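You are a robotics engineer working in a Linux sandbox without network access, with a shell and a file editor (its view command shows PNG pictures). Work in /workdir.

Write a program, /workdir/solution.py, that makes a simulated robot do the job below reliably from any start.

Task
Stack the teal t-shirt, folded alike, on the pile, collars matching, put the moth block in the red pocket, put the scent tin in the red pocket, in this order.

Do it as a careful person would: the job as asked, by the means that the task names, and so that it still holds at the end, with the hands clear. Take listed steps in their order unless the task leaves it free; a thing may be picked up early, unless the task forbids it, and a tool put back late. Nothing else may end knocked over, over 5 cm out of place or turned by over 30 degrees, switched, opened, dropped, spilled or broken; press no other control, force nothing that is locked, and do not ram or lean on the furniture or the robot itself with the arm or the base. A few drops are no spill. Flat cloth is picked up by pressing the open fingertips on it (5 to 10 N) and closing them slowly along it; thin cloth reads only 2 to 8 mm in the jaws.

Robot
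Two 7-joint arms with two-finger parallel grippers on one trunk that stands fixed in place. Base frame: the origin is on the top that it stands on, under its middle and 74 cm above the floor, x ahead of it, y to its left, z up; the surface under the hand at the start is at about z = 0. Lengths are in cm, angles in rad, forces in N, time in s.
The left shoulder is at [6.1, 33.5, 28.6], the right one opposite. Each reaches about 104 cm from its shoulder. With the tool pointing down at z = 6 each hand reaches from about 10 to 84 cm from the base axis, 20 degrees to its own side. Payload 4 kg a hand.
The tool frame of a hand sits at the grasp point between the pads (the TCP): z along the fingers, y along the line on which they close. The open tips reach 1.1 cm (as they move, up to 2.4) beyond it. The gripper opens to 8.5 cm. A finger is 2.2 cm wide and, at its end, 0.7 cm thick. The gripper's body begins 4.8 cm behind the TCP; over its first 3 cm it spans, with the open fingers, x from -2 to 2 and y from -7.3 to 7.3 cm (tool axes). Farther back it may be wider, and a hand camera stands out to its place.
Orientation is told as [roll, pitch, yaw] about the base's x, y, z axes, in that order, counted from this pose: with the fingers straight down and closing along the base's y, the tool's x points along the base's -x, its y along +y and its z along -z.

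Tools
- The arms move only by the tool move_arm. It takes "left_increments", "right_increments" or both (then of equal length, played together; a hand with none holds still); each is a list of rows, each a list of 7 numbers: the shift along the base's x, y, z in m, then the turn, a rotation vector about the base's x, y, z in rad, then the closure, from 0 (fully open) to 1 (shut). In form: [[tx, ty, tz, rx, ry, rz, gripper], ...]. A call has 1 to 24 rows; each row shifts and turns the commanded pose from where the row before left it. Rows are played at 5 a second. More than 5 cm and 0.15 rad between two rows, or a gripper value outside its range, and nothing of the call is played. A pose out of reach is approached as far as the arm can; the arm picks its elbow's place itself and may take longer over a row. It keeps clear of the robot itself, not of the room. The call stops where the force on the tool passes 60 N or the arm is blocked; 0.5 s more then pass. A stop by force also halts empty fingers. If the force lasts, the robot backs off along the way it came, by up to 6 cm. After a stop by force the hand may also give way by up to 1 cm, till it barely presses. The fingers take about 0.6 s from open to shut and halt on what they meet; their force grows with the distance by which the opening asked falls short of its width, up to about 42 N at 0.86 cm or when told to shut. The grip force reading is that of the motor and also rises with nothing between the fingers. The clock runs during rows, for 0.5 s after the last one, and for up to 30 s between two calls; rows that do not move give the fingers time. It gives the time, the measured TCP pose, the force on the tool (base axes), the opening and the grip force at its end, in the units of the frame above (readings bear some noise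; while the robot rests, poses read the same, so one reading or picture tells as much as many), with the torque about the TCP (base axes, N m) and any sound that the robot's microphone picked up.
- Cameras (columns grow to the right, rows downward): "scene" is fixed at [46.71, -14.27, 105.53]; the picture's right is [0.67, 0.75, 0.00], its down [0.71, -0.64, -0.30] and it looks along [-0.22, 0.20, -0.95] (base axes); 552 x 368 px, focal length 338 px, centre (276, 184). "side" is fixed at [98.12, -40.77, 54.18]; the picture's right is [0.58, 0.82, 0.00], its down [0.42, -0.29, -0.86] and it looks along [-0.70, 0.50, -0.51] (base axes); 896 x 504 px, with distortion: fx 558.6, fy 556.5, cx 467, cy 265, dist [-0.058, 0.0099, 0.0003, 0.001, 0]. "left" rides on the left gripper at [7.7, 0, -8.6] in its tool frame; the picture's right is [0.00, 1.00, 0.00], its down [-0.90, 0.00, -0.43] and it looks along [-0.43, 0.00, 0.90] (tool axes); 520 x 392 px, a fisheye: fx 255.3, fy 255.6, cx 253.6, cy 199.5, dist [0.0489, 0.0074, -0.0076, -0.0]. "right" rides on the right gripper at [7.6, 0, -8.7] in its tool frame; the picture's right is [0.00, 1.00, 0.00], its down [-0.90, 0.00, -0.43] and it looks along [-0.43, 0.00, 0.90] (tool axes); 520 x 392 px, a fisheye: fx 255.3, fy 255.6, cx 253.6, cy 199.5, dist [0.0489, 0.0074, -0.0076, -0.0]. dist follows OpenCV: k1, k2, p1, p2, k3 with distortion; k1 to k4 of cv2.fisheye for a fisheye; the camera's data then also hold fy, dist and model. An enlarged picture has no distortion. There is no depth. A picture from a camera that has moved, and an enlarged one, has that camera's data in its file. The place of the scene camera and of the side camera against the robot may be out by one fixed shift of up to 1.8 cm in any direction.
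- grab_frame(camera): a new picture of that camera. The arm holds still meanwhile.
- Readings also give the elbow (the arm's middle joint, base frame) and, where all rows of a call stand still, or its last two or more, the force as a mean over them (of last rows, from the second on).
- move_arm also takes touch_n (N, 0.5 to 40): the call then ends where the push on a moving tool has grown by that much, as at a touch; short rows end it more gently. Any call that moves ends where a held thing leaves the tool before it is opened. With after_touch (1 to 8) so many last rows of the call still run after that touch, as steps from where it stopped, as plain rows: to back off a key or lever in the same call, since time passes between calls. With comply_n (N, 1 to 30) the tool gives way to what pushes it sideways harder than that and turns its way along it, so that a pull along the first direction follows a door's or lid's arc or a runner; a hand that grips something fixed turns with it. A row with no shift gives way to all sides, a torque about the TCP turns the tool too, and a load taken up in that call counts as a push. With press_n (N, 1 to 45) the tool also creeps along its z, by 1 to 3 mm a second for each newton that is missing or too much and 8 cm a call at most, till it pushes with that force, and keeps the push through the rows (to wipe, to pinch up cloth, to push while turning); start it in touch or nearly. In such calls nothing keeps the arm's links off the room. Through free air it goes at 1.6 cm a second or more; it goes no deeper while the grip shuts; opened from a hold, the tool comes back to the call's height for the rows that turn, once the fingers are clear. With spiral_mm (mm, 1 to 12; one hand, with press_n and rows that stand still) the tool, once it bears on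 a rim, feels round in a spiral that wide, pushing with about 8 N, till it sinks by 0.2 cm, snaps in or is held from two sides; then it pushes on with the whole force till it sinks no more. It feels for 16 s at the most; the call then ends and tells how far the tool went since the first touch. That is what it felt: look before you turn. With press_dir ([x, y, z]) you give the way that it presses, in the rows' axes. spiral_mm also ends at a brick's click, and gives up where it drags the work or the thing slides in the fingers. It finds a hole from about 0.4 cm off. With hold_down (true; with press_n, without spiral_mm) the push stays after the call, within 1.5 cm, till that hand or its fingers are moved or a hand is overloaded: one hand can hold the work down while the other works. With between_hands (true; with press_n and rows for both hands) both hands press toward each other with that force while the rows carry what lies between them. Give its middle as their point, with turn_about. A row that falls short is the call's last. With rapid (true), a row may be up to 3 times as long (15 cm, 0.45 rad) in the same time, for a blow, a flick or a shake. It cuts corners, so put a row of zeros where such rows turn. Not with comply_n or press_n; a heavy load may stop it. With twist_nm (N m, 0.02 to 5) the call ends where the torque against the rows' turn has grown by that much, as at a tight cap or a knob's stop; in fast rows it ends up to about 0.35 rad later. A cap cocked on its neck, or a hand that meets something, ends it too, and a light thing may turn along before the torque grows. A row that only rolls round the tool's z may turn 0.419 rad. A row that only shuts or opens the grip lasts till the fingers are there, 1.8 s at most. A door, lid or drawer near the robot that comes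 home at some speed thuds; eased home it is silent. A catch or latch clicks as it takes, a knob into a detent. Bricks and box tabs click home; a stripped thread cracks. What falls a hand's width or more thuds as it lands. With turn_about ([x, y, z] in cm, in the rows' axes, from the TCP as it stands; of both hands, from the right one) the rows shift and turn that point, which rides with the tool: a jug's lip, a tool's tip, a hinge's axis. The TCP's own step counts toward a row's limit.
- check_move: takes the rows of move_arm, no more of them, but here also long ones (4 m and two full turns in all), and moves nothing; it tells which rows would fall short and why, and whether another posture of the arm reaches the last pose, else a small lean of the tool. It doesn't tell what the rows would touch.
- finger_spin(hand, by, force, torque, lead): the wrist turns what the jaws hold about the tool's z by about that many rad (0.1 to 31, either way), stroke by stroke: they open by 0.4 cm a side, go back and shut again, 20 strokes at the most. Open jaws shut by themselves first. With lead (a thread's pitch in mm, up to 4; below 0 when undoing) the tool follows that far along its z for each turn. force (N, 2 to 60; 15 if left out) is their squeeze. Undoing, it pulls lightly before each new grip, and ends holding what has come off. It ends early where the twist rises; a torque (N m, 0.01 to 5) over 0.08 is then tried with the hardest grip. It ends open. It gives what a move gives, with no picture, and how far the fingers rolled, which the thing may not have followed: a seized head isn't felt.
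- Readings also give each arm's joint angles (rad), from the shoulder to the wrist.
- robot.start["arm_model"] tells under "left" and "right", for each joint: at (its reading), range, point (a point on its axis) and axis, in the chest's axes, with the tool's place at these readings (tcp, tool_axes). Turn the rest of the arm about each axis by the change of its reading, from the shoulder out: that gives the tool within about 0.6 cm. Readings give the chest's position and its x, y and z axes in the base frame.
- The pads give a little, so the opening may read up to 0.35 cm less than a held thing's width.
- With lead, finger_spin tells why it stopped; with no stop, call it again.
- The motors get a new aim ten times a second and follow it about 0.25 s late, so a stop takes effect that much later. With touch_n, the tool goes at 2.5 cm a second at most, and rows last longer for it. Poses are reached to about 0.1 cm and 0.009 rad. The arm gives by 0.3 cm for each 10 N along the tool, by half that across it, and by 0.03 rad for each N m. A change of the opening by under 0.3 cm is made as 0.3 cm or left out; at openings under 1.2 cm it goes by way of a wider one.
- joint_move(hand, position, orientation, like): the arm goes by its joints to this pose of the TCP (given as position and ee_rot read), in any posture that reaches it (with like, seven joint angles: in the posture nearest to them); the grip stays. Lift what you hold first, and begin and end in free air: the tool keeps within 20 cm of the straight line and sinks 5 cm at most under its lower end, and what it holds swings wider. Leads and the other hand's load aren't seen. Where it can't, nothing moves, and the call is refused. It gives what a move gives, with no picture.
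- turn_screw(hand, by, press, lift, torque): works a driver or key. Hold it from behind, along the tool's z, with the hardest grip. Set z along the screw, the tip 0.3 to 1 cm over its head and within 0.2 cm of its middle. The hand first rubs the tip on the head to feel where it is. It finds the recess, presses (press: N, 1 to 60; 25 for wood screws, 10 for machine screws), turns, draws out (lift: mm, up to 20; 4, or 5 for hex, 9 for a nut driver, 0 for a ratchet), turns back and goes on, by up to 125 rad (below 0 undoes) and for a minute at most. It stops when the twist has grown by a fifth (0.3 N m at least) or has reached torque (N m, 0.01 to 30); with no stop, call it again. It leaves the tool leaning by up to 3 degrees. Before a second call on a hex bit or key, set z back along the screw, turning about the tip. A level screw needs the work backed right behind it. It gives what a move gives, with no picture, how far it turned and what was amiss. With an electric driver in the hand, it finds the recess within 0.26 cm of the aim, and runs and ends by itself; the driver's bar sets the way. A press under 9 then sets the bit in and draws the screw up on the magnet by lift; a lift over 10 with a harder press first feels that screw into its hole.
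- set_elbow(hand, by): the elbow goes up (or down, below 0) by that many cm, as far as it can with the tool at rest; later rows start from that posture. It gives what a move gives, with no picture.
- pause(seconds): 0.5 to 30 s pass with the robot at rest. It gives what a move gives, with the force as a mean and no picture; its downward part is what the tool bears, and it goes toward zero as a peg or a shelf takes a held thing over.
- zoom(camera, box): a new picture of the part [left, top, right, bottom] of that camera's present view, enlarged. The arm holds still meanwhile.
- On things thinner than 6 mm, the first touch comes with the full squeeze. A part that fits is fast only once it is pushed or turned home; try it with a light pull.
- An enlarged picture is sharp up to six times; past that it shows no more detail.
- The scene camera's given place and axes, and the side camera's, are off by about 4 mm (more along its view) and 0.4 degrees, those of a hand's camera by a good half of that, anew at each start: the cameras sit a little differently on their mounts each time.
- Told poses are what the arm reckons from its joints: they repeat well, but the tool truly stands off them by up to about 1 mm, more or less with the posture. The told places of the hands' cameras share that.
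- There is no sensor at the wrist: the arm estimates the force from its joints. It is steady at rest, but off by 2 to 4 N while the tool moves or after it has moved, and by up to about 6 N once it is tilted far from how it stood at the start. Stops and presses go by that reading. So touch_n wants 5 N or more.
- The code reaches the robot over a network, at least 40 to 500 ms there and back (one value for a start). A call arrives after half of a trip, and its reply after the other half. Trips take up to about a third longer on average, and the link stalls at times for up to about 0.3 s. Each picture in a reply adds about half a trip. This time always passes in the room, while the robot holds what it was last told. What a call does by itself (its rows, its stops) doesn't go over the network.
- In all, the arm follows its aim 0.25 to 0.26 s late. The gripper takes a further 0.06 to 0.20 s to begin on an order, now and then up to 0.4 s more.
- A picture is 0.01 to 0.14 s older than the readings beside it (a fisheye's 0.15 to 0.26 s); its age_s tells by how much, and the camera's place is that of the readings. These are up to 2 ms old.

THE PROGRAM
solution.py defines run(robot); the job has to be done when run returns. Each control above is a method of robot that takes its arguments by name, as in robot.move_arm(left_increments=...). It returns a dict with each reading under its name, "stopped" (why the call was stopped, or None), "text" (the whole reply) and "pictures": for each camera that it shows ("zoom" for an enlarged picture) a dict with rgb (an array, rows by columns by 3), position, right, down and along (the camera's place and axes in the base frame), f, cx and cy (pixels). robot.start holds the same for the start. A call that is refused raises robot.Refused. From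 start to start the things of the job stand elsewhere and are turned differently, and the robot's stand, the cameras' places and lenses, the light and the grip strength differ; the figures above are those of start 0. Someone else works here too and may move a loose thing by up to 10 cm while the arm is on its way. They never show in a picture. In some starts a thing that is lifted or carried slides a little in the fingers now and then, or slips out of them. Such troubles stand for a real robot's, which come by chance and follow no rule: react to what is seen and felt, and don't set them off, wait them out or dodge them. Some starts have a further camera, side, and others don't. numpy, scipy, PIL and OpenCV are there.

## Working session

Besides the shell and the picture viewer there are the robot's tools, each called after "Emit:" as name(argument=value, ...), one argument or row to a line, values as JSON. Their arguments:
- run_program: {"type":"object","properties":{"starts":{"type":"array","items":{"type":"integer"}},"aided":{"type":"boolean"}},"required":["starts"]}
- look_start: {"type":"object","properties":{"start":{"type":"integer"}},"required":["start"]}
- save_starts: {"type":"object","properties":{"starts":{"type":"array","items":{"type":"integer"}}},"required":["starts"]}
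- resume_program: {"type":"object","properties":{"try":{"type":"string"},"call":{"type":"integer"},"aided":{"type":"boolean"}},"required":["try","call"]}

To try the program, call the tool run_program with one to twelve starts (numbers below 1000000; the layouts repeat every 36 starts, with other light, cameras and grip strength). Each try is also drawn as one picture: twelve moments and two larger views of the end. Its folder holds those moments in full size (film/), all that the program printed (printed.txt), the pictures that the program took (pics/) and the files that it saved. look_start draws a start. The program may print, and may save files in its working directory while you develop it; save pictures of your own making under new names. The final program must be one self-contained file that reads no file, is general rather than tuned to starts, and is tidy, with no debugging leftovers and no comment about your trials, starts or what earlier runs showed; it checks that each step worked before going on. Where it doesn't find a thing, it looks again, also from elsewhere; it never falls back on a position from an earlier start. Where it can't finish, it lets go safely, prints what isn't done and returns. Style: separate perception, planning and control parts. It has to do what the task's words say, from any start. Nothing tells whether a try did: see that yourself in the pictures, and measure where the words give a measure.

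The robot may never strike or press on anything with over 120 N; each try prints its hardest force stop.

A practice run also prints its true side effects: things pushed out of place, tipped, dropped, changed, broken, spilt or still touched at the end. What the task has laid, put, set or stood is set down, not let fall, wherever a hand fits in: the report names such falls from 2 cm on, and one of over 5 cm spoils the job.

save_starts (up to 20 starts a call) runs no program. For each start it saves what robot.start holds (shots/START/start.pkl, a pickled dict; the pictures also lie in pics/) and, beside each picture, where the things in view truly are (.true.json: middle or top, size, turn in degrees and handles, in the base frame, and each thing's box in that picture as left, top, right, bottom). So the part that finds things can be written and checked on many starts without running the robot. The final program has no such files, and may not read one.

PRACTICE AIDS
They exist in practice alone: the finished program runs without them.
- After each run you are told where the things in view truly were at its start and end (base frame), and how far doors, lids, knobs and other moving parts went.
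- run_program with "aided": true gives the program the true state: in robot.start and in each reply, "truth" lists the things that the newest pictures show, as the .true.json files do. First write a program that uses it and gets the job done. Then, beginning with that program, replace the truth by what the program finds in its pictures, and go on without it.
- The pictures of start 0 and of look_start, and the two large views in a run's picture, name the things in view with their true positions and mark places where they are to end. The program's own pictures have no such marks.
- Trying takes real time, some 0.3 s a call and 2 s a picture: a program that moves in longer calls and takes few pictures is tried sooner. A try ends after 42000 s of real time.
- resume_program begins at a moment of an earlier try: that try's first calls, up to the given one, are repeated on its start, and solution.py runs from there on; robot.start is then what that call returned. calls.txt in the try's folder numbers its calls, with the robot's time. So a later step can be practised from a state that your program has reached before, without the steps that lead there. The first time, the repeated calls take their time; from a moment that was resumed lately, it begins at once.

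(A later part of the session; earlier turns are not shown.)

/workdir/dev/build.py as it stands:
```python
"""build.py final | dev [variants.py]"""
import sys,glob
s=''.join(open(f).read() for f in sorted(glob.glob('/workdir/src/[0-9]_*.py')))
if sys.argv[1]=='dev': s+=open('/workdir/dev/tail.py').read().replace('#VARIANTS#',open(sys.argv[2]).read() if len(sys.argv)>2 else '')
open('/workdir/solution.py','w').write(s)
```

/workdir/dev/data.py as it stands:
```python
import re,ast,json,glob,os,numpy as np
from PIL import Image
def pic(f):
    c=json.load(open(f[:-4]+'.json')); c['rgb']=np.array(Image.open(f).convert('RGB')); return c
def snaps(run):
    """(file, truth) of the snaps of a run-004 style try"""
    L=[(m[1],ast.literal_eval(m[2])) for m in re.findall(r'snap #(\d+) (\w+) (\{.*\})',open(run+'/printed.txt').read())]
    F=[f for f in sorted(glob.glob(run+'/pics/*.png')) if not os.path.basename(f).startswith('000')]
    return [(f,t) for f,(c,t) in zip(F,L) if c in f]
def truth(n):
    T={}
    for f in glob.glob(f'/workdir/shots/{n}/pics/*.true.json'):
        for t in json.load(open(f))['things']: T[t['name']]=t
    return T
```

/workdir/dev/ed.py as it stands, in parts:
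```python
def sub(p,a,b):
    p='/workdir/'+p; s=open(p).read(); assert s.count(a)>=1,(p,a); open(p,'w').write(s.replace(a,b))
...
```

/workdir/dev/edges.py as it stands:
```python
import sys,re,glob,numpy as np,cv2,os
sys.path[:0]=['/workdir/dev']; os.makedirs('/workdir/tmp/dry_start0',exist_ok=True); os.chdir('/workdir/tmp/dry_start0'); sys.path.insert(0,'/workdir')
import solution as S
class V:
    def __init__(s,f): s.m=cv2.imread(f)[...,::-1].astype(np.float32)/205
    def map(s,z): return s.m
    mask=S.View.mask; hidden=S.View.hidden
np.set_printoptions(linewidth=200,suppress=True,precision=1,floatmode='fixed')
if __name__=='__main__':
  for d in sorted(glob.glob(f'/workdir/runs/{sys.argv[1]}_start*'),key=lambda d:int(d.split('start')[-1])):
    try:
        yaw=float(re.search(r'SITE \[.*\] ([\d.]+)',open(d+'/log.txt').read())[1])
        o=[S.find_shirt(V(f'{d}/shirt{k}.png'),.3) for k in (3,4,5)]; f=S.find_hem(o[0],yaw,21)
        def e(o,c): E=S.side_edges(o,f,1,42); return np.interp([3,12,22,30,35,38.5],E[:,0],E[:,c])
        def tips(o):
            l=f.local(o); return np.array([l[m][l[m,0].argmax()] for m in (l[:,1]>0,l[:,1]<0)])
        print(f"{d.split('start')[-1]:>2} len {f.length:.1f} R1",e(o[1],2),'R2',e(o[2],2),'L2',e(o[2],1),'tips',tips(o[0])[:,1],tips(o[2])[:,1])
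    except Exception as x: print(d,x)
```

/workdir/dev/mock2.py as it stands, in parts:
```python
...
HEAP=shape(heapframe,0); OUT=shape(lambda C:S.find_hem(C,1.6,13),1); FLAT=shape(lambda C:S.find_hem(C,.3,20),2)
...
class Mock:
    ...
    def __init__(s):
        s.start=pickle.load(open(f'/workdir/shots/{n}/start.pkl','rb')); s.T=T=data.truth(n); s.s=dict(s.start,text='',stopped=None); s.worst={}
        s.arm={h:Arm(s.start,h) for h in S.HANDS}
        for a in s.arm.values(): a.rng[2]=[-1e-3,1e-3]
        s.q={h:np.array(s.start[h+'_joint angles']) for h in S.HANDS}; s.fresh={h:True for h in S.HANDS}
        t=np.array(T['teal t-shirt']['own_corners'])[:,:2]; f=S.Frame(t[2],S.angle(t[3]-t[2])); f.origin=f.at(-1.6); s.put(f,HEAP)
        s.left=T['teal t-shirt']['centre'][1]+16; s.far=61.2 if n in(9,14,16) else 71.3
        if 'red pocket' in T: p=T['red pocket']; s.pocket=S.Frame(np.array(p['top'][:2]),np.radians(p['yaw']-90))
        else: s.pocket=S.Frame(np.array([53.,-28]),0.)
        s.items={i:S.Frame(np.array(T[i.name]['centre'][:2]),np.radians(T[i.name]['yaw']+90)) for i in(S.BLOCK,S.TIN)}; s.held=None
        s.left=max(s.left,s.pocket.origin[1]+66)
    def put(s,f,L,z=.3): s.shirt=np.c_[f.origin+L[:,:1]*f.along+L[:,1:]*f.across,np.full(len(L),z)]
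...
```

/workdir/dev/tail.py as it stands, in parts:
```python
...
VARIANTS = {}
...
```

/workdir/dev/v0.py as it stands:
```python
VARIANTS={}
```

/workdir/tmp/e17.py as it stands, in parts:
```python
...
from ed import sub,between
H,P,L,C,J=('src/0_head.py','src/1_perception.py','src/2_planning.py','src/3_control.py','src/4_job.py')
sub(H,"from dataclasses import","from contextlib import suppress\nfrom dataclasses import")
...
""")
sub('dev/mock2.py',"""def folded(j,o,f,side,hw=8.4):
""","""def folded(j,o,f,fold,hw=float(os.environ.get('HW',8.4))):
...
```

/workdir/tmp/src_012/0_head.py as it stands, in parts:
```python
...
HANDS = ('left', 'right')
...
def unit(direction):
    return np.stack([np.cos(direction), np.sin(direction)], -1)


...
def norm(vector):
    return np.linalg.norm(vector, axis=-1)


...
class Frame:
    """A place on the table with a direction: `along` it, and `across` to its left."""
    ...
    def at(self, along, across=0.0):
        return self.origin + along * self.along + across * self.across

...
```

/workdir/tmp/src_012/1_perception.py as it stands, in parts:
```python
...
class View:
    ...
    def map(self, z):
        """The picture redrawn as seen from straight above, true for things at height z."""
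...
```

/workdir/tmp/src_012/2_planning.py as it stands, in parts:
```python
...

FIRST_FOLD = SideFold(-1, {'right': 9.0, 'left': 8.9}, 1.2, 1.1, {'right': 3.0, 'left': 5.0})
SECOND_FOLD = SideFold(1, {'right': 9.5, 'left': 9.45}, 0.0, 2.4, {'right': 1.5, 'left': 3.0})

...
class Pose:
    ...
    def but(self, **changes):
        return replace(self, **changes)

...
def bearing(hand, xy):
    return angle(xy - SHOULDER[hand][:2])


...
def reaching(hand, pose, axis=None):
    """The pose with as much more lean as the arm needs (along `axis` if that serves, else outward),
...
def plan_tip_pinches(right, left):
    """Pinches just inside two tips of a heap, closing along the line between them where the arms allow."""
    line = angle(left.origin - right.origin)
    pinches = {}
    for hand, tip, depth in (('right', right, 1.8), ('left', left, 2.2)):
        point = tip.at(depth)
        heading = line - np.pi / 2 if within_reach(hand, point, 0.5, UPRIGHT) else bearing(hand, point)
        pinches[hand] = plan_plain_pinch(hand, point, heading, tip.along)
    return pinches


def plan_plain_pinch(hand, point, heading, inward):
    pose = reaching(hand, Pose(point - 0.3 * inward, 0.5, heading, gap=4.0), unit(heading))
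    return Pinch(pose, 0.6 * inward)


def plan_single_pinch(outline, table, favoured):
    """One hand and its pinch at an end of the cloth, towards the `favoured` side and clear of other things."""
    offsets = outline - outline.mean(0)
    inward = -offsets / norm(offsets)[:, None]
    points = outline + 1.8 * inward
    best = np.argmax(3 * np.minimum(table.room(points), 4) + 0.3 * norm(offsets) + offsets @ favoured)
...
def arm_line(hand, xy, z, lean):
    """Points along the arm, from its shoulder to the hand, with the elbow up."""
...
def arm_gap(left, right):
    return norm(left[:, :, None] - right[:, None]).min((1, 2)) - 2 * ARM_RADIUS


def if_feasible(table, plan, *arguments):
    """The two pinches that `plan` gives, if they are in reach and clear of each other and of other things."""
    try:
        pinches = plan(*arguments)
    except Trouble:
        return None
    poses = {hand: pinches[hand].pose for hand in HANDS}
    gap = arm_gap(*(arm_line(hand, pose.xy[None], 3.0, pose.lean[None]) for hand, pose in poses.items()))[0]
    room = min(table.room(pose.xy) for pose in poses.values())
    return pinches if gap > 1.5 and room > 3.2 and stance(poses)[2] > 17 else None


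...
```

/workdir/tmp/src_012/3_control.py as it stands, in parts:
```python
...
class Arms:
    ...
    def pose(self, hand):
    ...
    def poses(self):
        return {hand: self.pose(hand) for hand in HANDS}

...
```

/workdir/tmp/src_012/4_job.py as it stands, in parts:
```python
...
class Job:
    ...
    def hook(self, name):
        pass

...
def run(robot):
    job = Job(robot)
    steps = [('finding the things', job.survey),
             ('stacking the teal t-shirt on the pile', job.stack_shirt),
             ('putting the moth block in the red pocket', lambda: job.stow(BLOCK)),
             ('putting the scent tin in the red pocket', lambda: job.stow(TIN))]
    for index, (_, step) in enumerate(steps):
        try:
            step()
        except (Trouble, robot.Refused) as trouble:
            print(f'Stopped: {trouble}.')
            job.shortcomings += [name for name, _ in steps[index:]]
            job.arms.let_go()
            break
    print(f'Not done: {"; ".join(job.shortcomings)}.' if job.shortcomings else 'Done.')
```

```bash
cd /workdir && python3 dev/build.py dev dev/v0.py && cd tmp && python3 e22.py 2>&1 | cut -c1-260; cd ..; python3 - <<'E'
import sys; sys.path[:0]=['/workdir/dev']
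import data,numpy as np
for n in range(20):
    T=data.truth(n); t=np.array(T['teal t-shirt']['own_corners'])[:,:2]; c=T['teal t-shirt']['centre']
    print(n,np.round(c[:2],1),'cuffs',t[2].round(1),t[3].round(1),'ang',round(np.degrees(np.arctan2(*(t[3]-t[2])[::-1]))),'span',round(np.linalg.norm(t[3]-t[2]),1))
E
```

```text
5 29 40 {'right': (array([18.5, 39.8]), 1.4, array([0.0, 0.1])), 'left': (array([38.7, 42.1]), -1.48, array([ 0.0, -0.0]))}
    right -2.4(2,12) -2.3(2,13) -2.4(2,12) -2.2(2,13) -2.3(2,12)
    left -2.4(2,12) -2.4(2,13) -2.7(2,13) -2.8(2,13) -2.9(2,13)
    both -2.4(2,12) -2.4(2,13) -2.6(2,13) -2.7(2,13) -2.8(2,13)
5 32 40 {'right': (array([21.5, 39.8]), 1.36, array([0.0, 0.1])), 'left': (array([41.7, 42.1]), -1.48, array([ 0.0, -0.0]))}
    right -0.8(2,12) -0.8(2,12) -0.7(2,12) -0.8(2,12) -0.7(2,12)
    left -0.8(2,12) -0.6(2,13) -0.8(2,13) -0.9(2,13) -0.9(2,13)
    both -0.8(2,12) -0.6(2,13) -0.7(2,13) -0.9(2,13) -0.8(2,13)
20 29 40 {'right': (array([18.9, 37.1]), 1.39, array([0.0, 0.0])), 'left': (array([37.8, 44.5]), -1.22, array([ 0.0, -0.0]))}
    right -1.6(2,13) -1.6(2,13) -1.6(2,13) -1.6(2,13) -1.5(2,13)
    left -1.6(2,13) -1.5(2,13) -1.4(2,13) -1.3(2,13) -1.0(2,13)
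    both -1.6(2,13) -1.5(2,13) -1.3(2,13) -1.1(2,13) -0.9(2,13)
35 29 40 {'right': (array([20.0, 34.6]), -0.96, array([ 0.0, -0.0])), 'left': (array([36.3, 46.7]), -0.96, array([ 0.0, -0.0]))}
    right -0.2(2,13) 3.7(2,13) 8.3(2,13) 12.1(0,19) 13.6(20,20)
    left -0.2(2,13) 0.4(2,13) 0.9(2,13) 1.5(2,13) 2.1(2,13)
    both -0.2(2,13) 4.5(2,13) 9.3(1,16) 12.1(0,19) 14.5(0,20)
10 29 30 {'right': (array([18.5, 28.9]), -1.39, array([ 0.0, -0.0])), 'left': (array([38.5, 32.9]), -1.39, array([ 0.0, -0.0]))}
    right -0.7(2,13) 3.3(2,13) 7.9(2,13) 11.5(0,19) 13.6(20,20)
    left -0.7(2,13) -0.1(2,13) 0.5(2,13) 1.0(2,13) 1.7(2,13)
    both -0.7(2,13) 4.1(2,13) 8.8(1,16) 11.5(0,19) 13.9(0,20)
10 32 50 {'right': (array([21.5, 48.9]), 1.38, array([0.1, 0.4])), 'left': (array([41.5, 52.9]), -1.39, array([ 0.0, -0.0]))}
    right -0.3(2,13) -0.4(2,13) -0.3(2,13) -0.4(2,13) -0.3(2,13)
    left -0.3(2,13) -0.2(2,13) -0.2(2,13) -0.1(2,13) 0.0(2,13)
    both -0.3(2,13) -0.3(2,13) -0.1(2,13) -0.2(2,13) 0.1(2,13)
20 26 40 {'right': (array([15.9, 37.1]), 1.43, array([0.0, 0.0])), 'left': (array([34.8, 44.5]), -1.22, array([ 0.0, -0.0]))}
    right -3.1(2,13) -3.2(2,13) -3.1(2,13) -3.2(2,13) -3.1(2,13)
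    left -3.1(2,13) -3.2(2,13) -3.2(2,13) -3.2(2,13) -2.9(2,13)
    both -3.1(2,13) -3.2(2,13) -3.2(2,13) -3.0(2,13) -2.8(2,13)
51 29.7 40.8 {'right': (array([22.5, 33.1]), -0.68, array([ 0.0, -0.0])), 'left': (array([34.9, 49.2]), -0.68, array([ 0.0, -0.0]))}
    right 2.8(2,13) 7.4(2,13) 11.8(20,20) 12.6(20,20) 13.6(20,20)
    left 2.8(2,13) 3.6(2,13) 4.3(2,13) 5.1(2,13) 5.9(1,15)
    both 2.8(2,13) 8.3(2,13) 13.3(0,19) 15.9(0,20) 18.2(0,20)
0 [43.9 45.5] cuffs [32.9 43.9] [52.9 48.4] ang 13 span 20.5
1 [50.7 38.8] cuffs [43.1 30.7] [56.  46.6] ang 51 span 20.5
2 [43. 53.] cuffs [32.5 49.4] [51.4 57.4] ang 23 span 20.5
3 [47.1 30.6] cuffs [38.6 23.6] [53.3 37.8] ang 44 span 20.4
4 [53.3 28.7] cuffs [44.  22.8] [60.5 35. ] ang 36 span 20.5
5 [52.2 41.8] cuffs [43.4 35. ] [58.6 48.7] ang 42 span 20.5
6 [40.9 29. ] cuffs [31.6 23. ] [47.9 35.4] ang 37 span 20.5
7 [43.1 36.7] cuffs [33.2 31.8] [50.9 42.2] ang 30 span 20.5
8 [43.7 27.3] cuffs [32.8 25.2] [52.6 30.5] ang 15 span 20.5
9 [35.9 39. ] cuffs [25.5 35.3] [44.2 43.5] ang 24 span 20.4
10 [48.8 49.9] cuffs [37.8 48.4] [57.8 52.6] ang 12 span 20.4
11 [48.3 28.5] cuffs [38.9 22.8] [55.6 34.6] ang 35 span 20.4
12 [39.1 41.1] cuffs [28.5 38. ] [47.7 45.1] ang 20 span 20.5
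13 [49.3 42.5] cuffs [38.5 40.2] [58.1 45.9] ang 16 span 20.4
14 [33.6 39.1] cuffs [25.1 32. ] [39.7 46.3] ang 44 span 20.4
15 [52.5 31.3] cuffs [43.6 24.7] [59.  38.1] ang 41 span 20.4
16 [29.7 40.8] cuffs [22.1 32.8] [35.  48.7] ang 51 span 20.5
17 [38.5 45.4] cuffs [29.6 38.8] [45.1 52.1] ang 41 span 20.4
18 [51.6 32. ] cuffs [40.6 31.3] [60.9 34. ] ang 8 span 20.5
19 [49.8 51.6] cuffs [39.  49.3] [58.7 54.9] ang 16 span 20.5
```

```bash
cd /workdir && python3 - <<'E'
import sys; sys.path[:0]=['dev']
from ed import *
P='src/2_planning.py'
sub(P,"{'right': 9.0, 'left': 8.9}","{'right': 9.0, 'left': 9.2}")
sub(P,"{'right': 9.5, 'left': 9.45}","{'right': 9.7, 'left': 9.55}")
sub(P,"""        pinches[hand] = plan_plain_pinch(hand, point, heading, tip.along)
    return pinches
""","""        pinches[hand] = plan_plain_pinch(hand, point, heading, tip.along)
    pinches['right'].pose = clear_of_left_arm(pinches['right'].pose, pinches['left'].pose)
    return pinches


def clear_of_left_arm(right, left):
    \"\"\"The right hand, leaning about its closing line till its wrist stands back from the left arm.\"\"\"
    outward = unit(right.heading) * np.sign(np.cos(right.heading - bearing('right', right.xy)))
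    for _ in range(8):
        if gap_between({'left': left, 'right': right}) > 2.5:
            break
        right = right.but(lean=right.lean + 0.06 * outward)
    return reaching('right', right)
""")
sub(P,"""def if_feasible(table, plan, *arguments):""","""def gap_between(poses):
    return arm_gap(*(arm_line(hand, poses[hand].xy[None], 3.0, poses[hand].lean[None]) for hand in HANDS))[0]


def if_feasible(table, plan, *arguments):""")
sub(P,"""    gap = arm_gap(*(arm_line(hand, pose.xy[None], 3.0, pose.lean[None]) for hand, pose in poses.items()))[0]
""","")
sub(P,"return pinches if gap > 1.5 and","return pinches if gap_between(poses) > 1.5 and")
sub('dev/mock2.py',"s.put(f,HEAP)\n","""s.put(f,HEAP)
        if 'HEAPAT' in os.environ:
            deg,x,y=map(float,os.environ['HEAPAT'].split(',')); f=S.Frame(np.array([x,y]),np.radians(deg)); f.origin=f.at(-12.8); s.put(f,HEAP); T['teal t-shirt']['centre']=[x,y,1]
""")
E
python3 dev/build.py dev dev/v0.py && cd tmp && python3 e22.py 2>&1 | grep -v '^   ' | cut -c1-200; cd ..
for h in 5,29,40 20,29,40 35,29,40 10,29,30 10,32,50 10,33,35; do echo "== $h"; HEAPAT=$h python3 dev/mock2.py 16 2>&1 | grep -E "^16|shake_out|fetch|Error|Trace" | cut -c1-200; grep FEASIBLE tmp/dry_start16/log.txt | head -1; done
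```

```text
5 29 40 {'right': (array([18.5, 39.8]), 1.4, array([0.1, 0.5])), 'left': (array([38.7, 42.1]), -1.48, array([ 0.0, -0.0]))}
5 32 40 {'right': (array([21.5, 39.8]), 1.36, array([0.1, 0.4])), 'left': (array([41.7, 42.1]), -1.48, array([ 0.0, -0.0]))}
20 29 40 {'right': (array([18.9, 37.1]), 1.39, array([0.1, 0.4])), 'left': (array([37.8, 44.5]), -1.22, array([ 0.0, -0.0]))}
35 29 40 {'right': (array([20.0, 34.6]), -0.96, array([-0.1,  0.1])), 'left': (array([36.3, 46.7]), -0.96, array([ 0.0, -0.0]))}
10 29 30 {'right': (array([18.5, 28.9]), -1.39, array([-0.0,  0.2])), 'left': (array([38.5, 32.9]), -1.39, array([ 0.0, -0.0]))}
10 32 50 {'right': (array([21.5, 48.9]), 1.38, array([0.1, 0.7])), 'left': (array([41.5, 52.9]), -1.39, array([ 0.0, -0.0]))}
20 26 40 {'right': (array([15.9, 37.1]), 1.43, array([0.1, 0.5])), 'left': (array([34.8, 44.5]), -1.22, array([ 0.0, -0.0]))}
51 29.7 40.8 {'right': (array([22.5, 33.1]), -0.68, array([0.0, 0.0])), 'left': (array([34.9, 49.2]), -0.68, array([ 0.0, -0.0]))}
== 5,29,40
16 Done. |  [21.  7.] 0.7 far 61 left 56 clock 114
     ('shake_out', 'arms') 0.6 ('base', 'knuckle') L[39. 41. 12.] R[18. 37. 12.]
FEASIBLE plan_tip_pinches True {'right': [18.0, 38.0], 'left': [39.0, 41.0]} gap 3.2 room 6.4
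== 20,29,40
16 Done. |  [21.  7.] 0.7 far 61 left 56 clock 114
     ('shake_out', 'arms') 2.7 ('base', 'knuckle') L[38. 43. 12.] R[19. 35. 12.]
FEASIBLE plan_tip_pinches True {'right': [18.0, 36.0], 'left': [38.0, 43.0]} gap 3.1 room 7.0
== 35,29,40
16 Done. |  [21.  7.] 0.7 far 61 left 56 clock 114
FEASIBLE plan_tip_pinches True {'right': [20.0, 33.0], 'left': [37.0, 45.0]} gap 3.2 room 8.4
== 10,29,30
16 Done. |  [21.  7.] 0.7 far 61 left 49 clock 114
     ('shake_out', 'arms') 2.9 ('upper', 'fore') L[39. 32. 12.] R[18. 27. 12.]
FEASIBLE plan_tip_pinches True {'right': [18.0, 28.0], 'left': [39.0, 32.0]} gap 2.8 room 6.4
== 10,32,50
16 Done. |  [21.  7.] 0.7 far 61 left 66 clock 114
     ('shake_out', 'arms') 1.7 ('upper', 'wrist') L[41. 51. 12.] R[21. 46. 12.]
FEASIBLE plan_tip_pinches True {'right': [21.0, 48.0], 'left': [41.0, 51.0]} gap 3.4 room 12.7
== 10,33,35
16 Done. |  [21.  7.] 0.7 far 61 left 51 clock 114
     ('shake_out', 'arms') 2.2 ('upper', 'fore') L[43. 37. 12.] R[22. 32. 12.]
FEASIBLE plan_tip_pinches True {'right': [22.0, 33.0], 'left': [43.0, 37.0]} gap 2.5 room 10.6
```

```bash
cd /workdir && python3 - <<'E'
import sys; sys.path[:0]=['dev']
from ed import *
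sub('src/4_job.py',"        except (Trouble, robot.Refused) as trouble:\n            print(f'Stopped","        except Exception as trouble:  # whatever went wrong, the hands are not left holding anything\n            print(f'Stopped")
open('dev/build.py','w').write('''"""build.py final | dev [variants.py]"""
import sys,glob,re
s=''.join(open(f).read() for f in sorted(glob.glob('/workdir/src/[0-9]_*.py')))
if sys.argv[1]=='dev': s+=open('/workdir/dev/tail.py').read().replace('#VARIANTS#',open(sys.argv[2]).read() if len(sys.argv)>2 else '')
else:
    s=re.sub(r" +self\\.hook\\(.*\\)\\n","",s).replace("    def hook(self, name):\\n        pass\\n\\n",""); assert 'hook' not in s
open('/workdir/solution.py','w').write(s)
''')
E
python3 dev/build.py dev dev/v0.py && time bash dev/mockall.sh | cut -c1-170
```

```text
0 Done. |  [26. 18.] 0.1 far 71 left 62 clock 113
     ('pat_down', 'right j7') 2.86
1 Done. |  [22.  2.] 0.4 far 71 left 55 clock 112
2 Done. |  [24. 10.] 0.4 far 71 left 69 clock 114
     ('double', 'left j4') 2.51 [26. 18. 10.]
3 Done. |  [24.  0.] 0.3 far 71 left 47 clock 114
4 Done. |  [24. -1.] 0.3 far 71 left 45 clock 114
5 Done. |  [23.  0.] 0.3 far 71 left 58 clock 114
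6 Done. |  [24.  2.] 0.3 far 71 left 45 clock 113
7 Done. |  [26.  4.] 0.2 far 71 left 53 clock 113
8 Done. |  [24. -1.] 0.3 far 71 left 43 clock 115
9 Done. |  [19.  6.] 0.5 far 61 left 55 clock 113
     ('double', 'left j4') 2.51 [20. 14. 11.]
     ('double', 'left j7') -2.85
     ('see_shirt', 'left j7') -2.86
     ('transfer', 'left j7') -2.96
10 Done. |  [26. 18.] 0.0 far 71 left 66 clock 112
11 Done. |  [24.  2.] 0.2 far 71 left 44 clock 114
     ('double', 'arms') 3.0 ('fore', 'fore') L[61. 16.  4.] R[63.  4.  4.]
12 Done. |  [24. -1.] 0.3 far 71 left 57 clock 116
     ('shake_out', 'arms') 3.0 ('upper', 'fore') L[48. 45. 12.] R[29. 37. 12.]
13 Done. |  [24. -1.] 0.3 far 71 left 59 clock 116
     ('transfer', 'left j7') -2.87
14 Done. |  [16.  5.] 0.2 far 61 left 55 clock 111
     ('double', 'left j4') 2.51 [19. 13. 10.]
     ('pat_down', 'right j7') 2.92
15 Done. |  [24.  1.] 0.3 far 71 left 47 clock 113
16 Done. |  [21.  7.] 0.7 far 61 left 57 clock 115
     ('double', 'left j4') 2.51 [22. 17. 12.]
     ('double', 'left j7') -2.94
     ('see_shirt', 'left j7') -2.86
     ('transfer', 'left j7') -2.97
17 Done. |  [26. 17.] 0.1 far 71 left 61 clock 113
18 Done. |  [24. -1.] 0.3 far 71 left 48 clock 117
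     ('transfer', 'left j7') -2.87
19 Done. |  [26. 16.] 0.2 far 71 left 68 clock 112
real	0m57.368s
user	1m43.427s
sys	0m8.988s
```

```bash
cd /workdir && python3 dev/build.py final && awk 'length>120' solution.py | wc -l; python3 -m pyflakes solution.py 2>&1 | head; python3 dev/mock2.py 3 | cut -c1-150; ls runs | tail -12; d=$(ls -d runs/011_* | head -1); ls $d $d/pics $d/film | head -120; cat dev/data.py; cat dev/true.py; cat montage.py
```

```text
0
python3.13: No module named pyflakes
3 Done. |  [24.  0.] 0.3 far 71 left 47 clock 114
     ('lay_flat', 'arms') 2.6 ('fore', 'fore') L[37. -4. 16.] R[64. -0. 16.]
012_start471
012_start518
012_start540
012_start589
012_start631
012_start655
012_start686
012_start725
012_start773
012_start800
012_start834
012_start873
runs/011_start116:
calls.txt
film
film.png
hanging.png
hanging_side.png
laid_side.png
log.txt
packet_zoom.png
patted.png
patted_low_zoom.png
patted_zoom.png
pics
printed.txt
shirt1.png
shirt2.png
shirt3.png
shirt4.png
shirt5.png
shirt6.png
solution.py
stacked.png
stacked_zoom.png
strip_zoom.png
table.pkl

runs/011_start116/film:
00_0s.png
01_22s.png
02_49s.png
03_78s.png
04_95s.png
05_124s.png
06_159s.png
07_190s.png
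08_229s.png
09_278s.png
10_345s.png
11_388s.png

runs/011_start116/pics:
000_left.json
000_left.png
000_right.json
000_right.png
000_scene.json
000_scene.png
000_side.json
000_side.png
005_right.json
005_right.png
007_right.json
007_right.png
010_right.json
010_right.png
013_left.json
013_left.png
016_left.json
016_left.png
022_left.json
022_left.png
023_right.json
023_right.png
037_left.json
037_left.png
044_left.json
044_left.png
045_right.json
045_right.png
058_left.json
058_left.png
063_left.json
063_left.png
064_right.json
064_right.png
076_left.json
076_left.png
081_left.json
081_left.png
082_right.json
082_right.png
093_left.json
093_left.png
094_left.json
094_left.png
095_zoom.json
095_zoom.png
101_left.json
101_left.png
102_right.json
102_right.png
114_left.json
114_left.png
115_left.json
115_left.png
116_zoom.json
116_zoom.png
120_right.json
120_right.png
125_left.json
125_left.png
126_right.json
126_right.png
132_right.json
132_right.png
133_side.json
133_side.png
134_right.json
134_right.png
136_side.json
136_side.png
143_right.json
143_right.png
144_right.json
144_right.png
145_zoom.json
145_zoom.png
154_right.json
154_right.png
155_right.json
import re,ast,json,glob,os,numpy as np
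from PIL import Image
def pic(f):
    c=json.load(open(f[:-4]+'.json')); c['rgb']=np.array(Image.open(f).convert('RGB')); return c
def snaps(run):
    """(file, truth) of the snaps of a run-004 style try"""
    L=[(m[1],ast.literal_eval(m[2])) for m in re.findall(r'snap #(\d+) (\w+) (\{.*\})',open(run+'/printed.txt').read())]
    F=[f for f in sorted(glob.glob(run+'/pics/*.png')) if not os.path.basename(f).startswith('000')]
    return [(f,t) for f,(c,t) in zip(F,L) if c in f]
def truth(n):
    T={}
    for f in glob.glob(f'/workdir/shots/{n}/pics/*.true.json'):
        for t in json.load(open(f))['things']: T[t['name']]=t
    return T
import sys,json,glob,ast,re; sys.path[:0]=['/workdir','/workdir/dev']
import data, numpy as np
EXTRA={3:([55.4,-38.1],89),4:([52.6,-45.3],81)}
for d in sorted(glob.glob(f'/workdir/runs/{sys.argv[1]}_start*'),key=lambda d:int(d.split('start')[-1])):
    s=int(d.split('start')[-1]); o=data.truth(s%36).get('folded orange t-shirt'); c0,y0=(o['centre'][:2],o['yaw']) if o else EXTRA[s%36]
    y=np.radians(y0-90); R=np.array([[np.cos(y),np.sin(y)],[-np.sin(y),np.cos(y)]]); loc=lambda p:((np.array(p)[...,:2]-c0)@R.T)
    L=open(d+'/log.txt').read().split('\n'); tab=''; w=[]
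    for l in L:
        if "'teal t-shirt': {" in l: t=ast.literal_eval(l[l.index("{'teal"):])['teal t-shirt']
        if l.startswith('PACKET Frame'): tab='x'.join(re.findall(r'(?:length|width)=np.float64\((\d+\.\d)',l))
        if 'carry<take_packet' in l or ('carry<double' in l and ' sim 1.' in l): w+=re.findall(r' w ([\d.]+)',l)
        if l.startswith('MISFITS'):
            m=re.search(r'origin=array\(\[ *([-\d.]+) *, *([-\d.]+) *\]\), yaw=np.float64\(([-\d.e]+)\), length=([\d.]+), width=([\d.]+)',l)
            C=loc(t['corners']); C=C[np.lexsort((C[:,1]>0,C[:,0]>0))]
            print(f'{s:3} {l.split()[1][:4]}',C.round(1).tolist(),f'W {C[1,1]-C[0,1]:.1f} {C[3,1]-C[2,1]:.1f} neck',loc(t['neck']).round(1).tolist(),'lowz',min(c[2] for c in t['corners']+t['own_corners']),
                  *(['| pile err',loc([float(m[1]),float(m[2])]).round(1).tolist(),round(float(m[3])-y,2),round(float(m[4]),1),round(float(m[5]),1),'tab',tab,*w] if 'patted' in l else []))
import sys
from PIL import Image, ImageDraw
def montage(files,out,cols=4,w=None,labels=None):
    ims=[Image.open(f).convert('RGB') if isinstance(f,str) else Image.fromarray(f) for f in files]
    if w: ims=[i.resize((w,int(i.height*w/i.width))) for i in ims]
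    W=max(i.width for i in ims);H=max(i.height for i in ims)
    rows=(len(ims)+cols-1)//cols
    M=Image.new('RGB',(W*cols,H*rows))
    for k,i in enumerate(ims):
        M.paste(i,((k%cols)*W,(k//cols)*H))
        t=labels[k] if labels else (files[k] if isinstance(files[k],str) else str(k))
        d=ImageDraw.Draw(M); d.rectangle([(k%cols)*W,(k//cols)*H,(k%cols)*W+6*len(t[-40:])+4,(k//cols)*H+12],fill='black'); d.text(((k%cols)*W+2,(k//cols)*H),t[-40:],fill='yellow')
    M.save(out)
if __name__=='__main__':
    montage(sys.argv[4:],sys.argv[1],int(sys.argv[2]),int(sys.argv[3]) or None)
```

Emit:
run_program(
  starts=[45,50,52,38,46,55,72,39,40,44,49,54],
  aided=false,
)

```text
start 45: the program ran to its end; ended at 327 s after 135 calls; force stops 0; side effects: none; picture: runs/013_start45/film.png
truly, at the start (base frame, cm): teal t-shirt middle [35.9, 39.0, 3.2], its own corners (two of the hem, then the upper outer ends) [[36.4, 46.9, 0.1], [36.3, 39.6, 0.1], [25.5, 35.3, 0.1], [44.2, 43.5, 0.1]], the middle of its top edge [32.6, 31.0, 0.5], 21% lying open; moth block middle [7.5, -12.6, 1.5], turned 70.0 degrees; red pocket top [40.3, -18.4, 0.6], turned 95.0 degrees; scent tin middle [15.9, -15.7, 1.6], turned 70.0 degrees; linen tray middle [41.3, -29.8, 1.6], turned 95.0 degrees; folded orange t-shirt middle [41.7, -33.6, 3.7], turned 96.0 degrees; long dish middle [11.7, -14.2, 0.6], turned 70.0 degrees; folded blue t-shirt middle [41.3, -33.5, 1.6], turned 95.0 degrees
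truly, at the end (base frame, cm): teal t-shirt middle [42.0, -32.9, 6.0], its own corners (two of the hem, then the upper outer ends) [[34.8, -37.2, 6.7], [32.1, -30.3, 5.5], [40.0, -26.6, 5.7], [41.4, -36.5, 6.4]], the middle of its top edge [30.7, -32.9, 4.9], 30% lying open; moth block middle [43.1, -17.9, 1.7], turned 95.0 degrees; red pocket top [40.3, -18.4, 0.6], turned 95.0 degrees; scent tin middle [33.9, -18.7, 1.8], turned 105.0 degrees; folded orange t-shirt middle [41.7, -33.6, 3.7], turned 96.0 degrees; linen tray middle [41.3, -29.8, 1.6], turned 95.0 degrees; folded blue t-shirt middle [41.3, -33.5, 1.6], turned 95.0 degrees; long dish middle [11.7, -14.2, 0.6], turned 70.0 degrees
Done.

start 50: the program ran to its end; ended at 362 s after 152 calls; force stops 0; side effects: none; picture: runs/013_start50/film.png
truly, at the start (base frame, cm): teal t-shirt middle [33.6, 39.1, 3.2], its own corners (two of the hem, then the upper outer ends) [[31.2, 46.7, 0.1], [33.7, 39.9, 0.1], [25.1, 32.0, 0.1], [39.7, 46.3, 0.1]], the middle of its top edge [33.3, 30.5, 0.5], 21% lying open; moth block middle [16.5, -19.0, 1.5], turned -102.0 degrees; red pocket top [44.2, -19.6, 0.6], turned 82.0 degrees; scent tin middle [7.7, -17.1, 1.6], turned -102.0 degrees; linen tray middle [42.6, -31.0, 1.6], turned 82.0 degrees; folded orange t-shirt middle [42.1, -34.7, 3.7], turned 82.0 degrees; folded blue t-shirt middle [42.0, -33.6, 1.6], turned 81.0 degrees; long dish middle [12.1, -18.0, 0.6], turned -102.0 degrees
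truly, at the end (base frame, cm): teal t-shirt middle [41.9, -34.5, 5.9], its own corners (two of the hem, then the upper outer ends) [[30.9, -38.2, 6.0], [32.6, -32.0, 5.7], [41.7, -26.8, 5.5], [40.8, -33.4, 5.7]], the middle of its top edge [31.2, -33.6, 5.4], 28% lying open; moth block middle [13.0, -18.8, 1.5], turned -102.0 degrees; red pocket top [44.2, -19.6, 0.6], turned 82.0 degrees; scent tin middle [7.1, -17.3, 1.6], turned -104.0 degrees; folded orange t-shirt middle [42.1, -34.7, 3.7], turned 82.0 degrees; linen tray middle [42.6, -31.0, 1.6], turned 82.0 degrees; folded blue t-shirt middle [42.0, -33.6, 1.6], turned 81.0 degrees; long dish middle [12.1, -18.0, 0.6], turned -102.0 degrees
Trying again: the fingers did not get round the moth block.
Trying again: the fingers did not get round the moth block.
Trying again: the fingers did not get round the moth block.
Trying again: the fingers did not get round the moth block.
Trying again: the fingers did not get round the moth block.
Stopped: the moth block was not seen in the pocket.
Not done: putting the moth block in the red pocket; putting the scent tin in the red pocket.

start 52: the program ran to its end; ended at 347 s after 135 calls; force stops 0; side effects: none; picture: runs/013_start52/film.png
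truly, at the start (base frame, cm): teal t-shirt middle [29.7, 40.9, 3.2], its own corners (two of the hem, then the upper outer ends) [[26.5, 48.1, 0.1], [29.8, 41.6, 0.1], [22.1, 32.8, 0.1], [35.0, 48.7, 0.1]], the middle of its top edge [30.4, 32.2, 0.5], 21% lying open; moth block middle [16.0, -9.7, 1.5], turned -17.0 degrees; red pocket top [40.9, -16.7, 0.6], turned 100.0 degrees; scent tin middle [13.4, -18.3, 1.6], turned -17.0 degrees; linen tray middle [42.9, -28.1, 1.6], turned 100.0 degrees; folded orange t-shirt middle [43.7, -31.8, 3.7], turned 101.0 degrees; long dish middle [14.7, -14.0, 0.6], turned -17.0 degrees; folded blue t-shirt middle [43.2, -31.9, 1.6], turned 100.0 degrees
truly, at the end (base frame, cm): teal t-shirt middle [44.3, -31.1, 5.9], its own corners (two of the hem, then the upper outer ends) [[35.4, -36.0, 5.6], [35.2, -30.5, 6.0], [43.3, -27.5, 6.5], [43.4, -30.6, 6.5]], the middle of its top edge [33.2, -32.7, 4.9], 28% lying open; moth block middle [43.9, -16.3, 1.7], turned 100.0 degrees; red pocket top [40.9, -16.7, 0.6], turned 100.0 degrees; scent tin middle [35.1, -17.9, 1.8], turned 20.0 degrees; folded orange t-shirt middle [43.7, -31.8, 3.7], turned 101.0 degrees; linen tray middle [42.9, -28.1, 1.6], turned 100.0 degrees; folded blue t-shirt middle [43.2, -31.9, 1.6], turned 100.0 degrees; long dish middle [14.7, -14.0, 0.6], turned -17.0 degrees
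Done.

start 38: the program ran to its end; ended at 355 s after 139 calls; force stops 0; side effects: none; picture: runs/013_start38/film.png
truly, at the start (base frame, cm): teal t-shirt middle [43.0, 53.0, 3.2], its own corners (two of the hem, then the upper outer ends) [[43.6, 60.9, 0.1], [43.4, 53.6, 0.1], [32.5, 49.5, 0.1], [51.3, 57.4, 0.1]], the middle of its top edge [39.6, 45.0, 0.5], 21% lying open; moth block middle [19.2, -26.5, 1.5], turned 145.0 degrees; red pocket top [53.9, -10.2, 0.6], turned 81.0 degrees; scent tin middle [24.4, -19.1, 1.6], turned 145.0 degrees; folded orange t-shirt middle [51.5, -25.3, 3.7], turned 81.0 degrees; linen tray middle [52.0, -21.5, 1.6], turned 81.0 degrees; folded blue t-shirt middle [51.4, -24.1, 1.6], turned 80.0 degrees; long dish middle [21.8, -22.8, 0.6], turned 145.0 degrees
truly, at the end (base frame, cm): teal t-shirt middle [52.8, -25.2, 5.9], its own corners (two of the hem, then the upper outer ends) [[45.6, -26.3, 5.6], [45.8, -20.1, 5.4], [51.1, -18.8, 5.6], [52.0, -25.5, 5.8]], the middle of its top edge [40.7, -24.5, 4.9], 31% lying open; moth block middle [56.7, -10.7, 1.7], turned -99.0 degrees; red pocket top [53.9, -10.2, 0.6], turned 81.0 degrees; scent tin middle [47.9, -9.1, 1.8], turned -174.0 degrees; folded orange t-shirt middle [51.5, -25.3, 3.7], turned 81.0 degrees; linen tray middle [52.0, -21.5, 1.6], turned 81.0 degrees; folded blue t-shirt middle [51.4, -24.1, 1.6], turned 80.0 degrees; long dish middle [21.8, -22.8, 0.6], turned 145.0 degrees
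Done.

start 46: the program ran to its end; ended at 352 s after 145 calls; force stops 0; side effects: none; picture: runs/013_start46/film.png
truly, at the start (base frame, cm): teal t-shirt middle [48.8, 49.9, 3.2], its own corners (two of the hem, then the upper outer ends) [[50.9, 57.6, 0.1], [49.3, 50.4, 0.1], [37.8, 48.4, 0.1], [57.8, 52.6, 0.1]], the middle of its top edge [43.9, 42.7, 0.5], 21% lying open; moth block middle [17.5, -14.0, 1.5], turned 125.0 degrees; red pocket top [48.3, -12.7, 0.6], turned 96.0 degrees; scent tin middle [24.9, -8.9, 1.6], turned 125.0 degrees; long dish middle [21.2, -11.4, 0.6], turned 125.0 degrees; linen tray middle [49.5, -24.1, 1.6], turned 96.0 degrees; folded orange t-shirt middle [49.9, -27.9, 3.7], turned 96.0 degrees; folded blue t-shirt middle [49.4, -27.8, 1.6], turned 95.0 degrees
truly, at the end (base frame, cm): teal t-shirt middle [51.2, -28.4, 5.9], its own corners (two of the hem, then the upper outer ends) [[43.2, -33.1, 5.5], [42.6, -25.7, 5.7], [49.6, -22.3, 6.0], [49.6, -28.0, 5.6]], the middle of its top edge [39.7, -31.0, 4.9], 29% lying open; moth block middle [51.4, -12.5, 1.7], turned 95.0 degrees; red pocket top [48.3, -12.7, 0.6], turned 96.0 degrees; scent tin middle [42.5, -13.4, 1.8], turned 169.0 degrees; folded orange t-shirt middle [49.9, -27.9, 3.7], turned 96.0 degrees; linen tray middle [49.5, -24.1, 1.6], turned 96.0 degrees; folded blue t-shirt middle [49.4, -27.8, 1.6], turned 95.0 degrees; long dish middle [21.2, -11.4, 0.6], turned 125.0 degrees
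Done.

start 55: the program ran to its end; ended at 347 s after 138 calls; force stops 0; side effects: none; picture: runs/013_start55/film.png
truly, at the start (base frame, cm): teal t-shirt middle [49.8, 51.6, 3.2], its own corners (two of the hem, then the upper outer ends) [[51.4, 59.4, 0.1], [50.3, 52.2, 0.1], [39.0, 49.3, 0.1], [58.7, 54.9, 0.1]], the middle of its top edge [45.5, 44.1, 0.5], 21% lying open; moth block middle [16.7, -12.7, 1.5], turned 105.0 degrees; red pocket top [48.1, -7.7, 0.6], turned 92.0 degrees; scent tin middle [25.4, -10.4, 1.6], turned 105.0 degrees; linen tray middle [48.5, -19.2, 1.6], turned 92.0 degrees; long dish middle [21.0, -11.5, 0.6], turned 105.0 degrees; folded orange t-shirt middle [48.7, -23.0, 3.7], turned 93.0 degrees; folded blue t-shirt middle [48.3, -22.7, 1.6], turned 91.0 degrees
truly, at the end (base frame, cm): teal t-shirt middle [50.2, -23.7, 5.9], its own corners (two of the hem, then the upper outer ends) [[43.0, -27.6, 6.6], [41.7, -24.4, 5.6], [48.7, -20.5, 5.6], [51.1, -29.2, 5.7]], the middle of its top edge [39.1, -22.8, 4.9], 28% lying open; moth block middle [51.4, -8.0, 1.7], turned 92.0 degrees; red pocket top [48.1, -7.7, 0.6], turned 92.0 degrees; scent tin middle [42.3, -8.2, 1.8], turned 148.0 degrees; folded orange t-shirt middle [48.7, -23.0, 3.7], turned 93.0 degrees; linen tray middle [48.5, -19.2, 1.6], turned 92.0 degrees; folded blue t-shirt middle [48.3, -22.7, 1.6], turned 91.0 degrees; long dish middle [21.0, -11.5, 0.6], turned 105.0 degrees
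Done.

start 72: the program ran to its end; ended at 318 s after 139 calls; force stops 0; side effects: none; picture: runs/013_start72/film.png
truly, at the start (base frame, cm): teal t-shirt middle [43.9, 45.5, 3.2], its own corners (two of the hem, then the upper outer ends) [[45.9, 53.2, 0.1], [44.4, 46.1, 0.1], [33.0, 43.9, 0.1], [52.9, 48.3, 0.1]], the middle of its top edge [39.1, 38.3, 0.5], 20% lying open; moth block middle [25.6, -16.8, 1.5], turned -180.0 degrees; red pocket top [51.9, -8.9, 0.6], turned 91.0 degrees; scent tin middle [25.5, -7.8, 1.6], turned -180.0 degrees; long dish middle [25.6, -12.3, 0.6], turned -180.0 degrees; folded orange t-shirt middle [52.2, -24.1, 3.7], turned 92.0 degrees; linen tray middle [52.1, -20.4, 1.6], turned 91.0 degrees; folded blue t-shirt middle [51.9, -23.7, 1.6], turned 90.0 degrees
truly, at the end (base frame, cm): teal t-shirt middle [52.8, -23.3, 5.9], its own corners (two of the hem, then the upper outer ends) [[43.2, -27.4, 5.7], [43.0, -21.0, 5.7], [53.5, -15.8, 5.7], [54.6, -28.0, 5.7]], the middle of its top edge [41.7, -23.5, 4.9], 28% lying open; moth block middle [54.9, -8.6, 1.7], turned -89.0 degrees; red pocket top [51.9, -8.9, 0.6], turned 91.0 degrees; scent tin middle [45.8, -8.5, 1.8], turned -143.0 degrees; folded orange t-shirt middle [52.2, -24.1, 3.7], turned 92.0 degrees; linen tray middle [52.1, -20.4, 1.6], turned 91.0 degrees; folded blue t-shirt middle [51.9, -23.7, 1.6], turned 90.0 degrees; long dish middle [25.6, -12.3, 0.6], turned -180.0 degrees
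Done.

start 39: the program ran to its end; ended at 316 s after 139 calls; force stops 0; side effects: none; picture: runs/013_start39/film.png
truly, at the start (base frame, cm): teal t-shirt middle [47.1, 30.6, 3.2], its own corners (two of the hem, then the upper outer ends) [[44.8, 38.2, 0.1], [47.3, 31.4, 0.1], [38.6, 23.6, 0.1], [53.3, 37.7, 0.1]], the middle of its top edge [46.8, 21.9, 0.5], 21% lying open; moth block middle [21.4, -38.2, 1.5], turned 15.0 degrees; red pocket top [55.6, -22.8, 0.6], turned 89.0 degrees; scent tin middle [23.7, -46.9, 1.6], turned 15.0 degrees; long dish middle [22.6, -42.6, 0.6], turned 15.0 degrees
truly, at the end (base frame, cm): teal t-shirt middle [56.7, -37.7, 5.9], its own corners (two of the hem, then the upper outer ends) [[48.3, -40.2, 5.8], [48.9, -35.4, 5.7], [54.1, -34.0, 5.6], [55.2, -35.6, 5.8]], the middle of its top edge [45.2, -37.9, 4.9], 28% lying open; moth block middle [58.6, -23.1, 1.7], turned 88.0 degrees; red pocket top [55.6, -22.8, 0.6], turned 89.0 degrees; scent tin middle [49.7, -22.7, 1.8], turned 141.0 degrees; folded orange t-shirt middle [55.4, -38.1, 3.7], turned 89.0 degrees; linen tray middle [55.4, -34.3, 1.6], turned 89.0 degrees; folded blue t-shirt middle [55.2, -37.5, 1.6], turned 88.0 degrees; long dish middle [22.6, -42.6, 0.6], turned 15.0 degrees
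Done.

start 40: the program ran to its end; ended at 343 s after 138 calls; force stops 0; side effects: none; picture: runs/013_start40/film.png
truly, at the start (base frame, cm): teal t-shirt middle [53.4, 28.7, 3.2], its own corners (two of the hem, then the upper outer ends) [[52.1, 36.5, 0.1], [53.6, 29.4, 0.1], [44.0, 22.8, 0.1], [60.5, 34.9, 0.1]], the middle of its top edge [51.9, 20.1, 0.5], 21% lying open; moth block middle [26.0, -59.0, 1.5], turned 179.0 degrees; red pocket top [54.9, -30.3, 0.6], turned 81.0 degrees; scent tin middle [26.1, -50.0, 1.6], turned 179.0 degrees; long dish middle [26.1, -54.5, 0.6], turned 179.0 degrees
truly, at the end (base frame, cm): teal t-shirt middle [54.5, -45.4, 5.9], its own corners (two of the hem, then the upper outer ends) [[46.4, -47.0, 5.7], [47.8, -40.9, 5.6], [52.6, -39.4, 6.0], [52.1, -45.0, 5.2]], the middle of its top edge [43.0, -43.7, 4.9], 29% lying open; moth block middle [48.5, -29.3, 1.7], turned -99.0 degrees; red pocket top [54.9, -30.3, 0.6], turned 81.0 degrees; scent tin middle [58.1, -30.7, 1.8], turned -62.0 degrees; folded orange t-shirt middle [52.5, -45.4, 3.7], turned 81.0 degrees; linen tray middle [53.1, -41.6, 1.6], turned 81.0 degrees; folded blue t-shirt middle [52.5, -44.2, 1.6], turned 80.0 degrees; long dish middle [26.1, -54.5, 0.6], turned 179.0 degrees
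Trying again: a move was stopped: stopped in row 20 (right hand): the held thing left the tool; the commanded pose is now the measured one.
Done.

start 44: the program ran to its end; ended at 314 s after 139 calls; force stops 0; side effects: none; picture: runs/013_start44/film.png
truly, at the start (base frame, cm): teal t-shirt middle [43.7, 27.3, 3.2], its own corners (two of the hem, then the upper outer ends) [[45.4, 35.0, 0.1], [44.2, 27.8, 0.1], [32.8, 25.2, 0.1], [52.6, 30.5, 0.1]], the middle of its top edge [39.2, 19.8, 0.5], 20% lying open; moth block middle [20.4, -35.4, 1.5], turned 22.0 degrees; red pocket top [50.8, -37.4, 0.6], turned 93.0 degrees; scent tin middle [23.8, -43.8, 1.6], turned 22.0 degrees; folded orange t-shirt middle [51.7, -52.6, 3.7], turned 94.0 degrees; linen tray middle [51.4, -48.9, 1.6], turned 93.0 degrees; folded blue t-shirt middle [51.3, -52.4, 1.6], turned 93.0 degrees; long dish middle [22.1, -39.6, 0.6], turned 22.0 degrees
truly, at the end (base frame, cm): teal t-shirt middle [52.9, -52.6, 5.9], its own corners (two of the hem, then the upper outer ends) [[43.9, -56.5, 6.4], [43.6, -50.3, 6.2], [50.7, -46.5, 6.1], [52.8, -51.8, 6.7]], the middle of its top edge [42.0, -53.0, 4.9], 27% lying open; moth block middle [53.8, -37.2, 1.7], turned 93.0 degrees; red pocket top [50.8, -37.4, 0.6], turned 93.0 degrees; scent tin middle [44.7, -37.6, 1.8], turned 145.0 degrees; folded orange t-shirt middle [51.7, -52.6, 3.7], turned 94.0 degrees; linen tray middle [51.4, -48.9, 1.6], turned 93.0 degrees; folded blue t-shirt middle [51.3, -52.4, 1.6], turned 93.0 degrees; long dish middle [22.1, -39.6, 0.6], turned 22.0 degrees
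Done.

start 49: the program ran to its end; ended at 325 s after 136 calls; force stops 0; side effects: none; picture: runs/013_start49/film.png
truly, at the start (base frame, cm): teal t-shirt middle [49.3, 42.5, 3.2], its own corners (two of the hem, then the upper outer ends) [[50.9, 50.3, 0.1], [49.8, 43.1, 0.1], [38.5, 40.2, 0.1], [58.1, 45.9, 0.1]], the middle of its top edge [45.0, 34.9, 0.5], 21% lying open; moth block middle [21.3, -30.2, 1.5], turned 1.0 degrees; red pocket top [44.1, -27.8, 0.6], turned 110.0 degrees; scent tin middle [21.5, -39.2, 1.6], turned 1.0 degrees; folded orange t-shirt middle [49.5, -42.1, 3.7], turned 111.0 degrees; linen tray middle [48.1, -38.6, 1.6], turned 110.0 degrees; folded blue t-shirt middle [49.1, -41.7, 1.6], turned 110.0 degrees; long dish middle [21.4, -34.7, 0.6], turned 1.0 degrees
truly, at the end (base frame, cm): teal t-shirt middle [50.2, -41.5, 6.0], its own corners (two of the hem, then the upper outer ends) [[42.9, -48.8, 5.7], [42.1, -41.4, 6.5], [49.7, -37.1, 5.7], [52.3, -43.1, 5.3]], the middle of its top edge [39.1, -45.6, 4.9], 28% lying open; moth block middle [46.9, -26.8, 1.7], turned 110.0 degrees; red pocket top [44.1, -27.8, 0.6], turned 110.0 degrees; scent tin middle [38.3, -29.8, 1.8], turned 131.0 degrees; folded orange t-shirt middle [49.5, -42.1, 3.7], turned 111.0 degrees; linen tray middle [48.1, -38.6, 1.6], turned 110.0 degrees; folded blue t-shirt middle [49.1, -41.7, 1.6], turned 110.0 degrees; long dish middle [21.4, -34.7, 0.6], turned 1.0 degrees
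Done.

start 54: the program ran to its end; ended at 322 s after 140 calls; force stops 0; side effects: none; picture: runs/013_start54/film.png
truly, at the start (base frame, cm): teal t-shirt middle [51.6, 32.0, 3.2], its own corners (two of the hem, then the upper outer ends) [[54.3, 39.4, 0.1], [52.2, 32.5, 0.1], [40.6, 31.3, 0.1], [60.9, 34.0, 0.1]], the middle of its top edge [46.2, 25.2, 0.5], 21% lying open; moth block middle [25.5, -34.7, 1.5], turned -6.0 degrees; red pocket top [47.6, -33.4, 0.6], turned 109.0 degrees; scent tin middle [24.6, -43.6, 1.6], turned -6.0 degrees; folded orange t-shirt middle [52.5, -47.8, 3.7], turned 109.0 degrees; linen tray middle [51.3, -44.3, 1.6], turned 109.0 degrees; folded blue t-shirt middle [52.1, -47.6, 1.6], turned 108.0 degrees; long dish middle [25.1, -39.1, 0.6], turned -6.0 degrees
truly, at the end (base frame, cm): teal t-shirt middle [52.9, -47.2, 5.8], its own corners (two of the hem, then the upper outer ends) [[46.5, -53.3, 5.7], [43.9, -47.8, 5.6], [50.2, -43.1, 6.3], [53.2, -48.9, 5.7]], the middle of its top edge [41.2, -50.0, 4.9], 30% lying open; moth block middle [50.5, -32.9, 1.7], turned 109.0 degrees; red pocket top [47.6, -33.4, 0.6], turned 109.0 degrees; scent tin middle [42.1, -35.6, 1.8], turned 133.0 degrees; folded orange t-shirt middle [52.5, -47.8, 3.7], turned 109.0 degrees; linen tray middle [51.3, -44.3, 1.6], turned 109.0 degrees; folded blue t-shirt middle [52.1, -47.6, 1.6], turned 108.0 degrees; long dish middle [25.1, -39.1, 0.6], turned -6.0 degrees
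Done.
```

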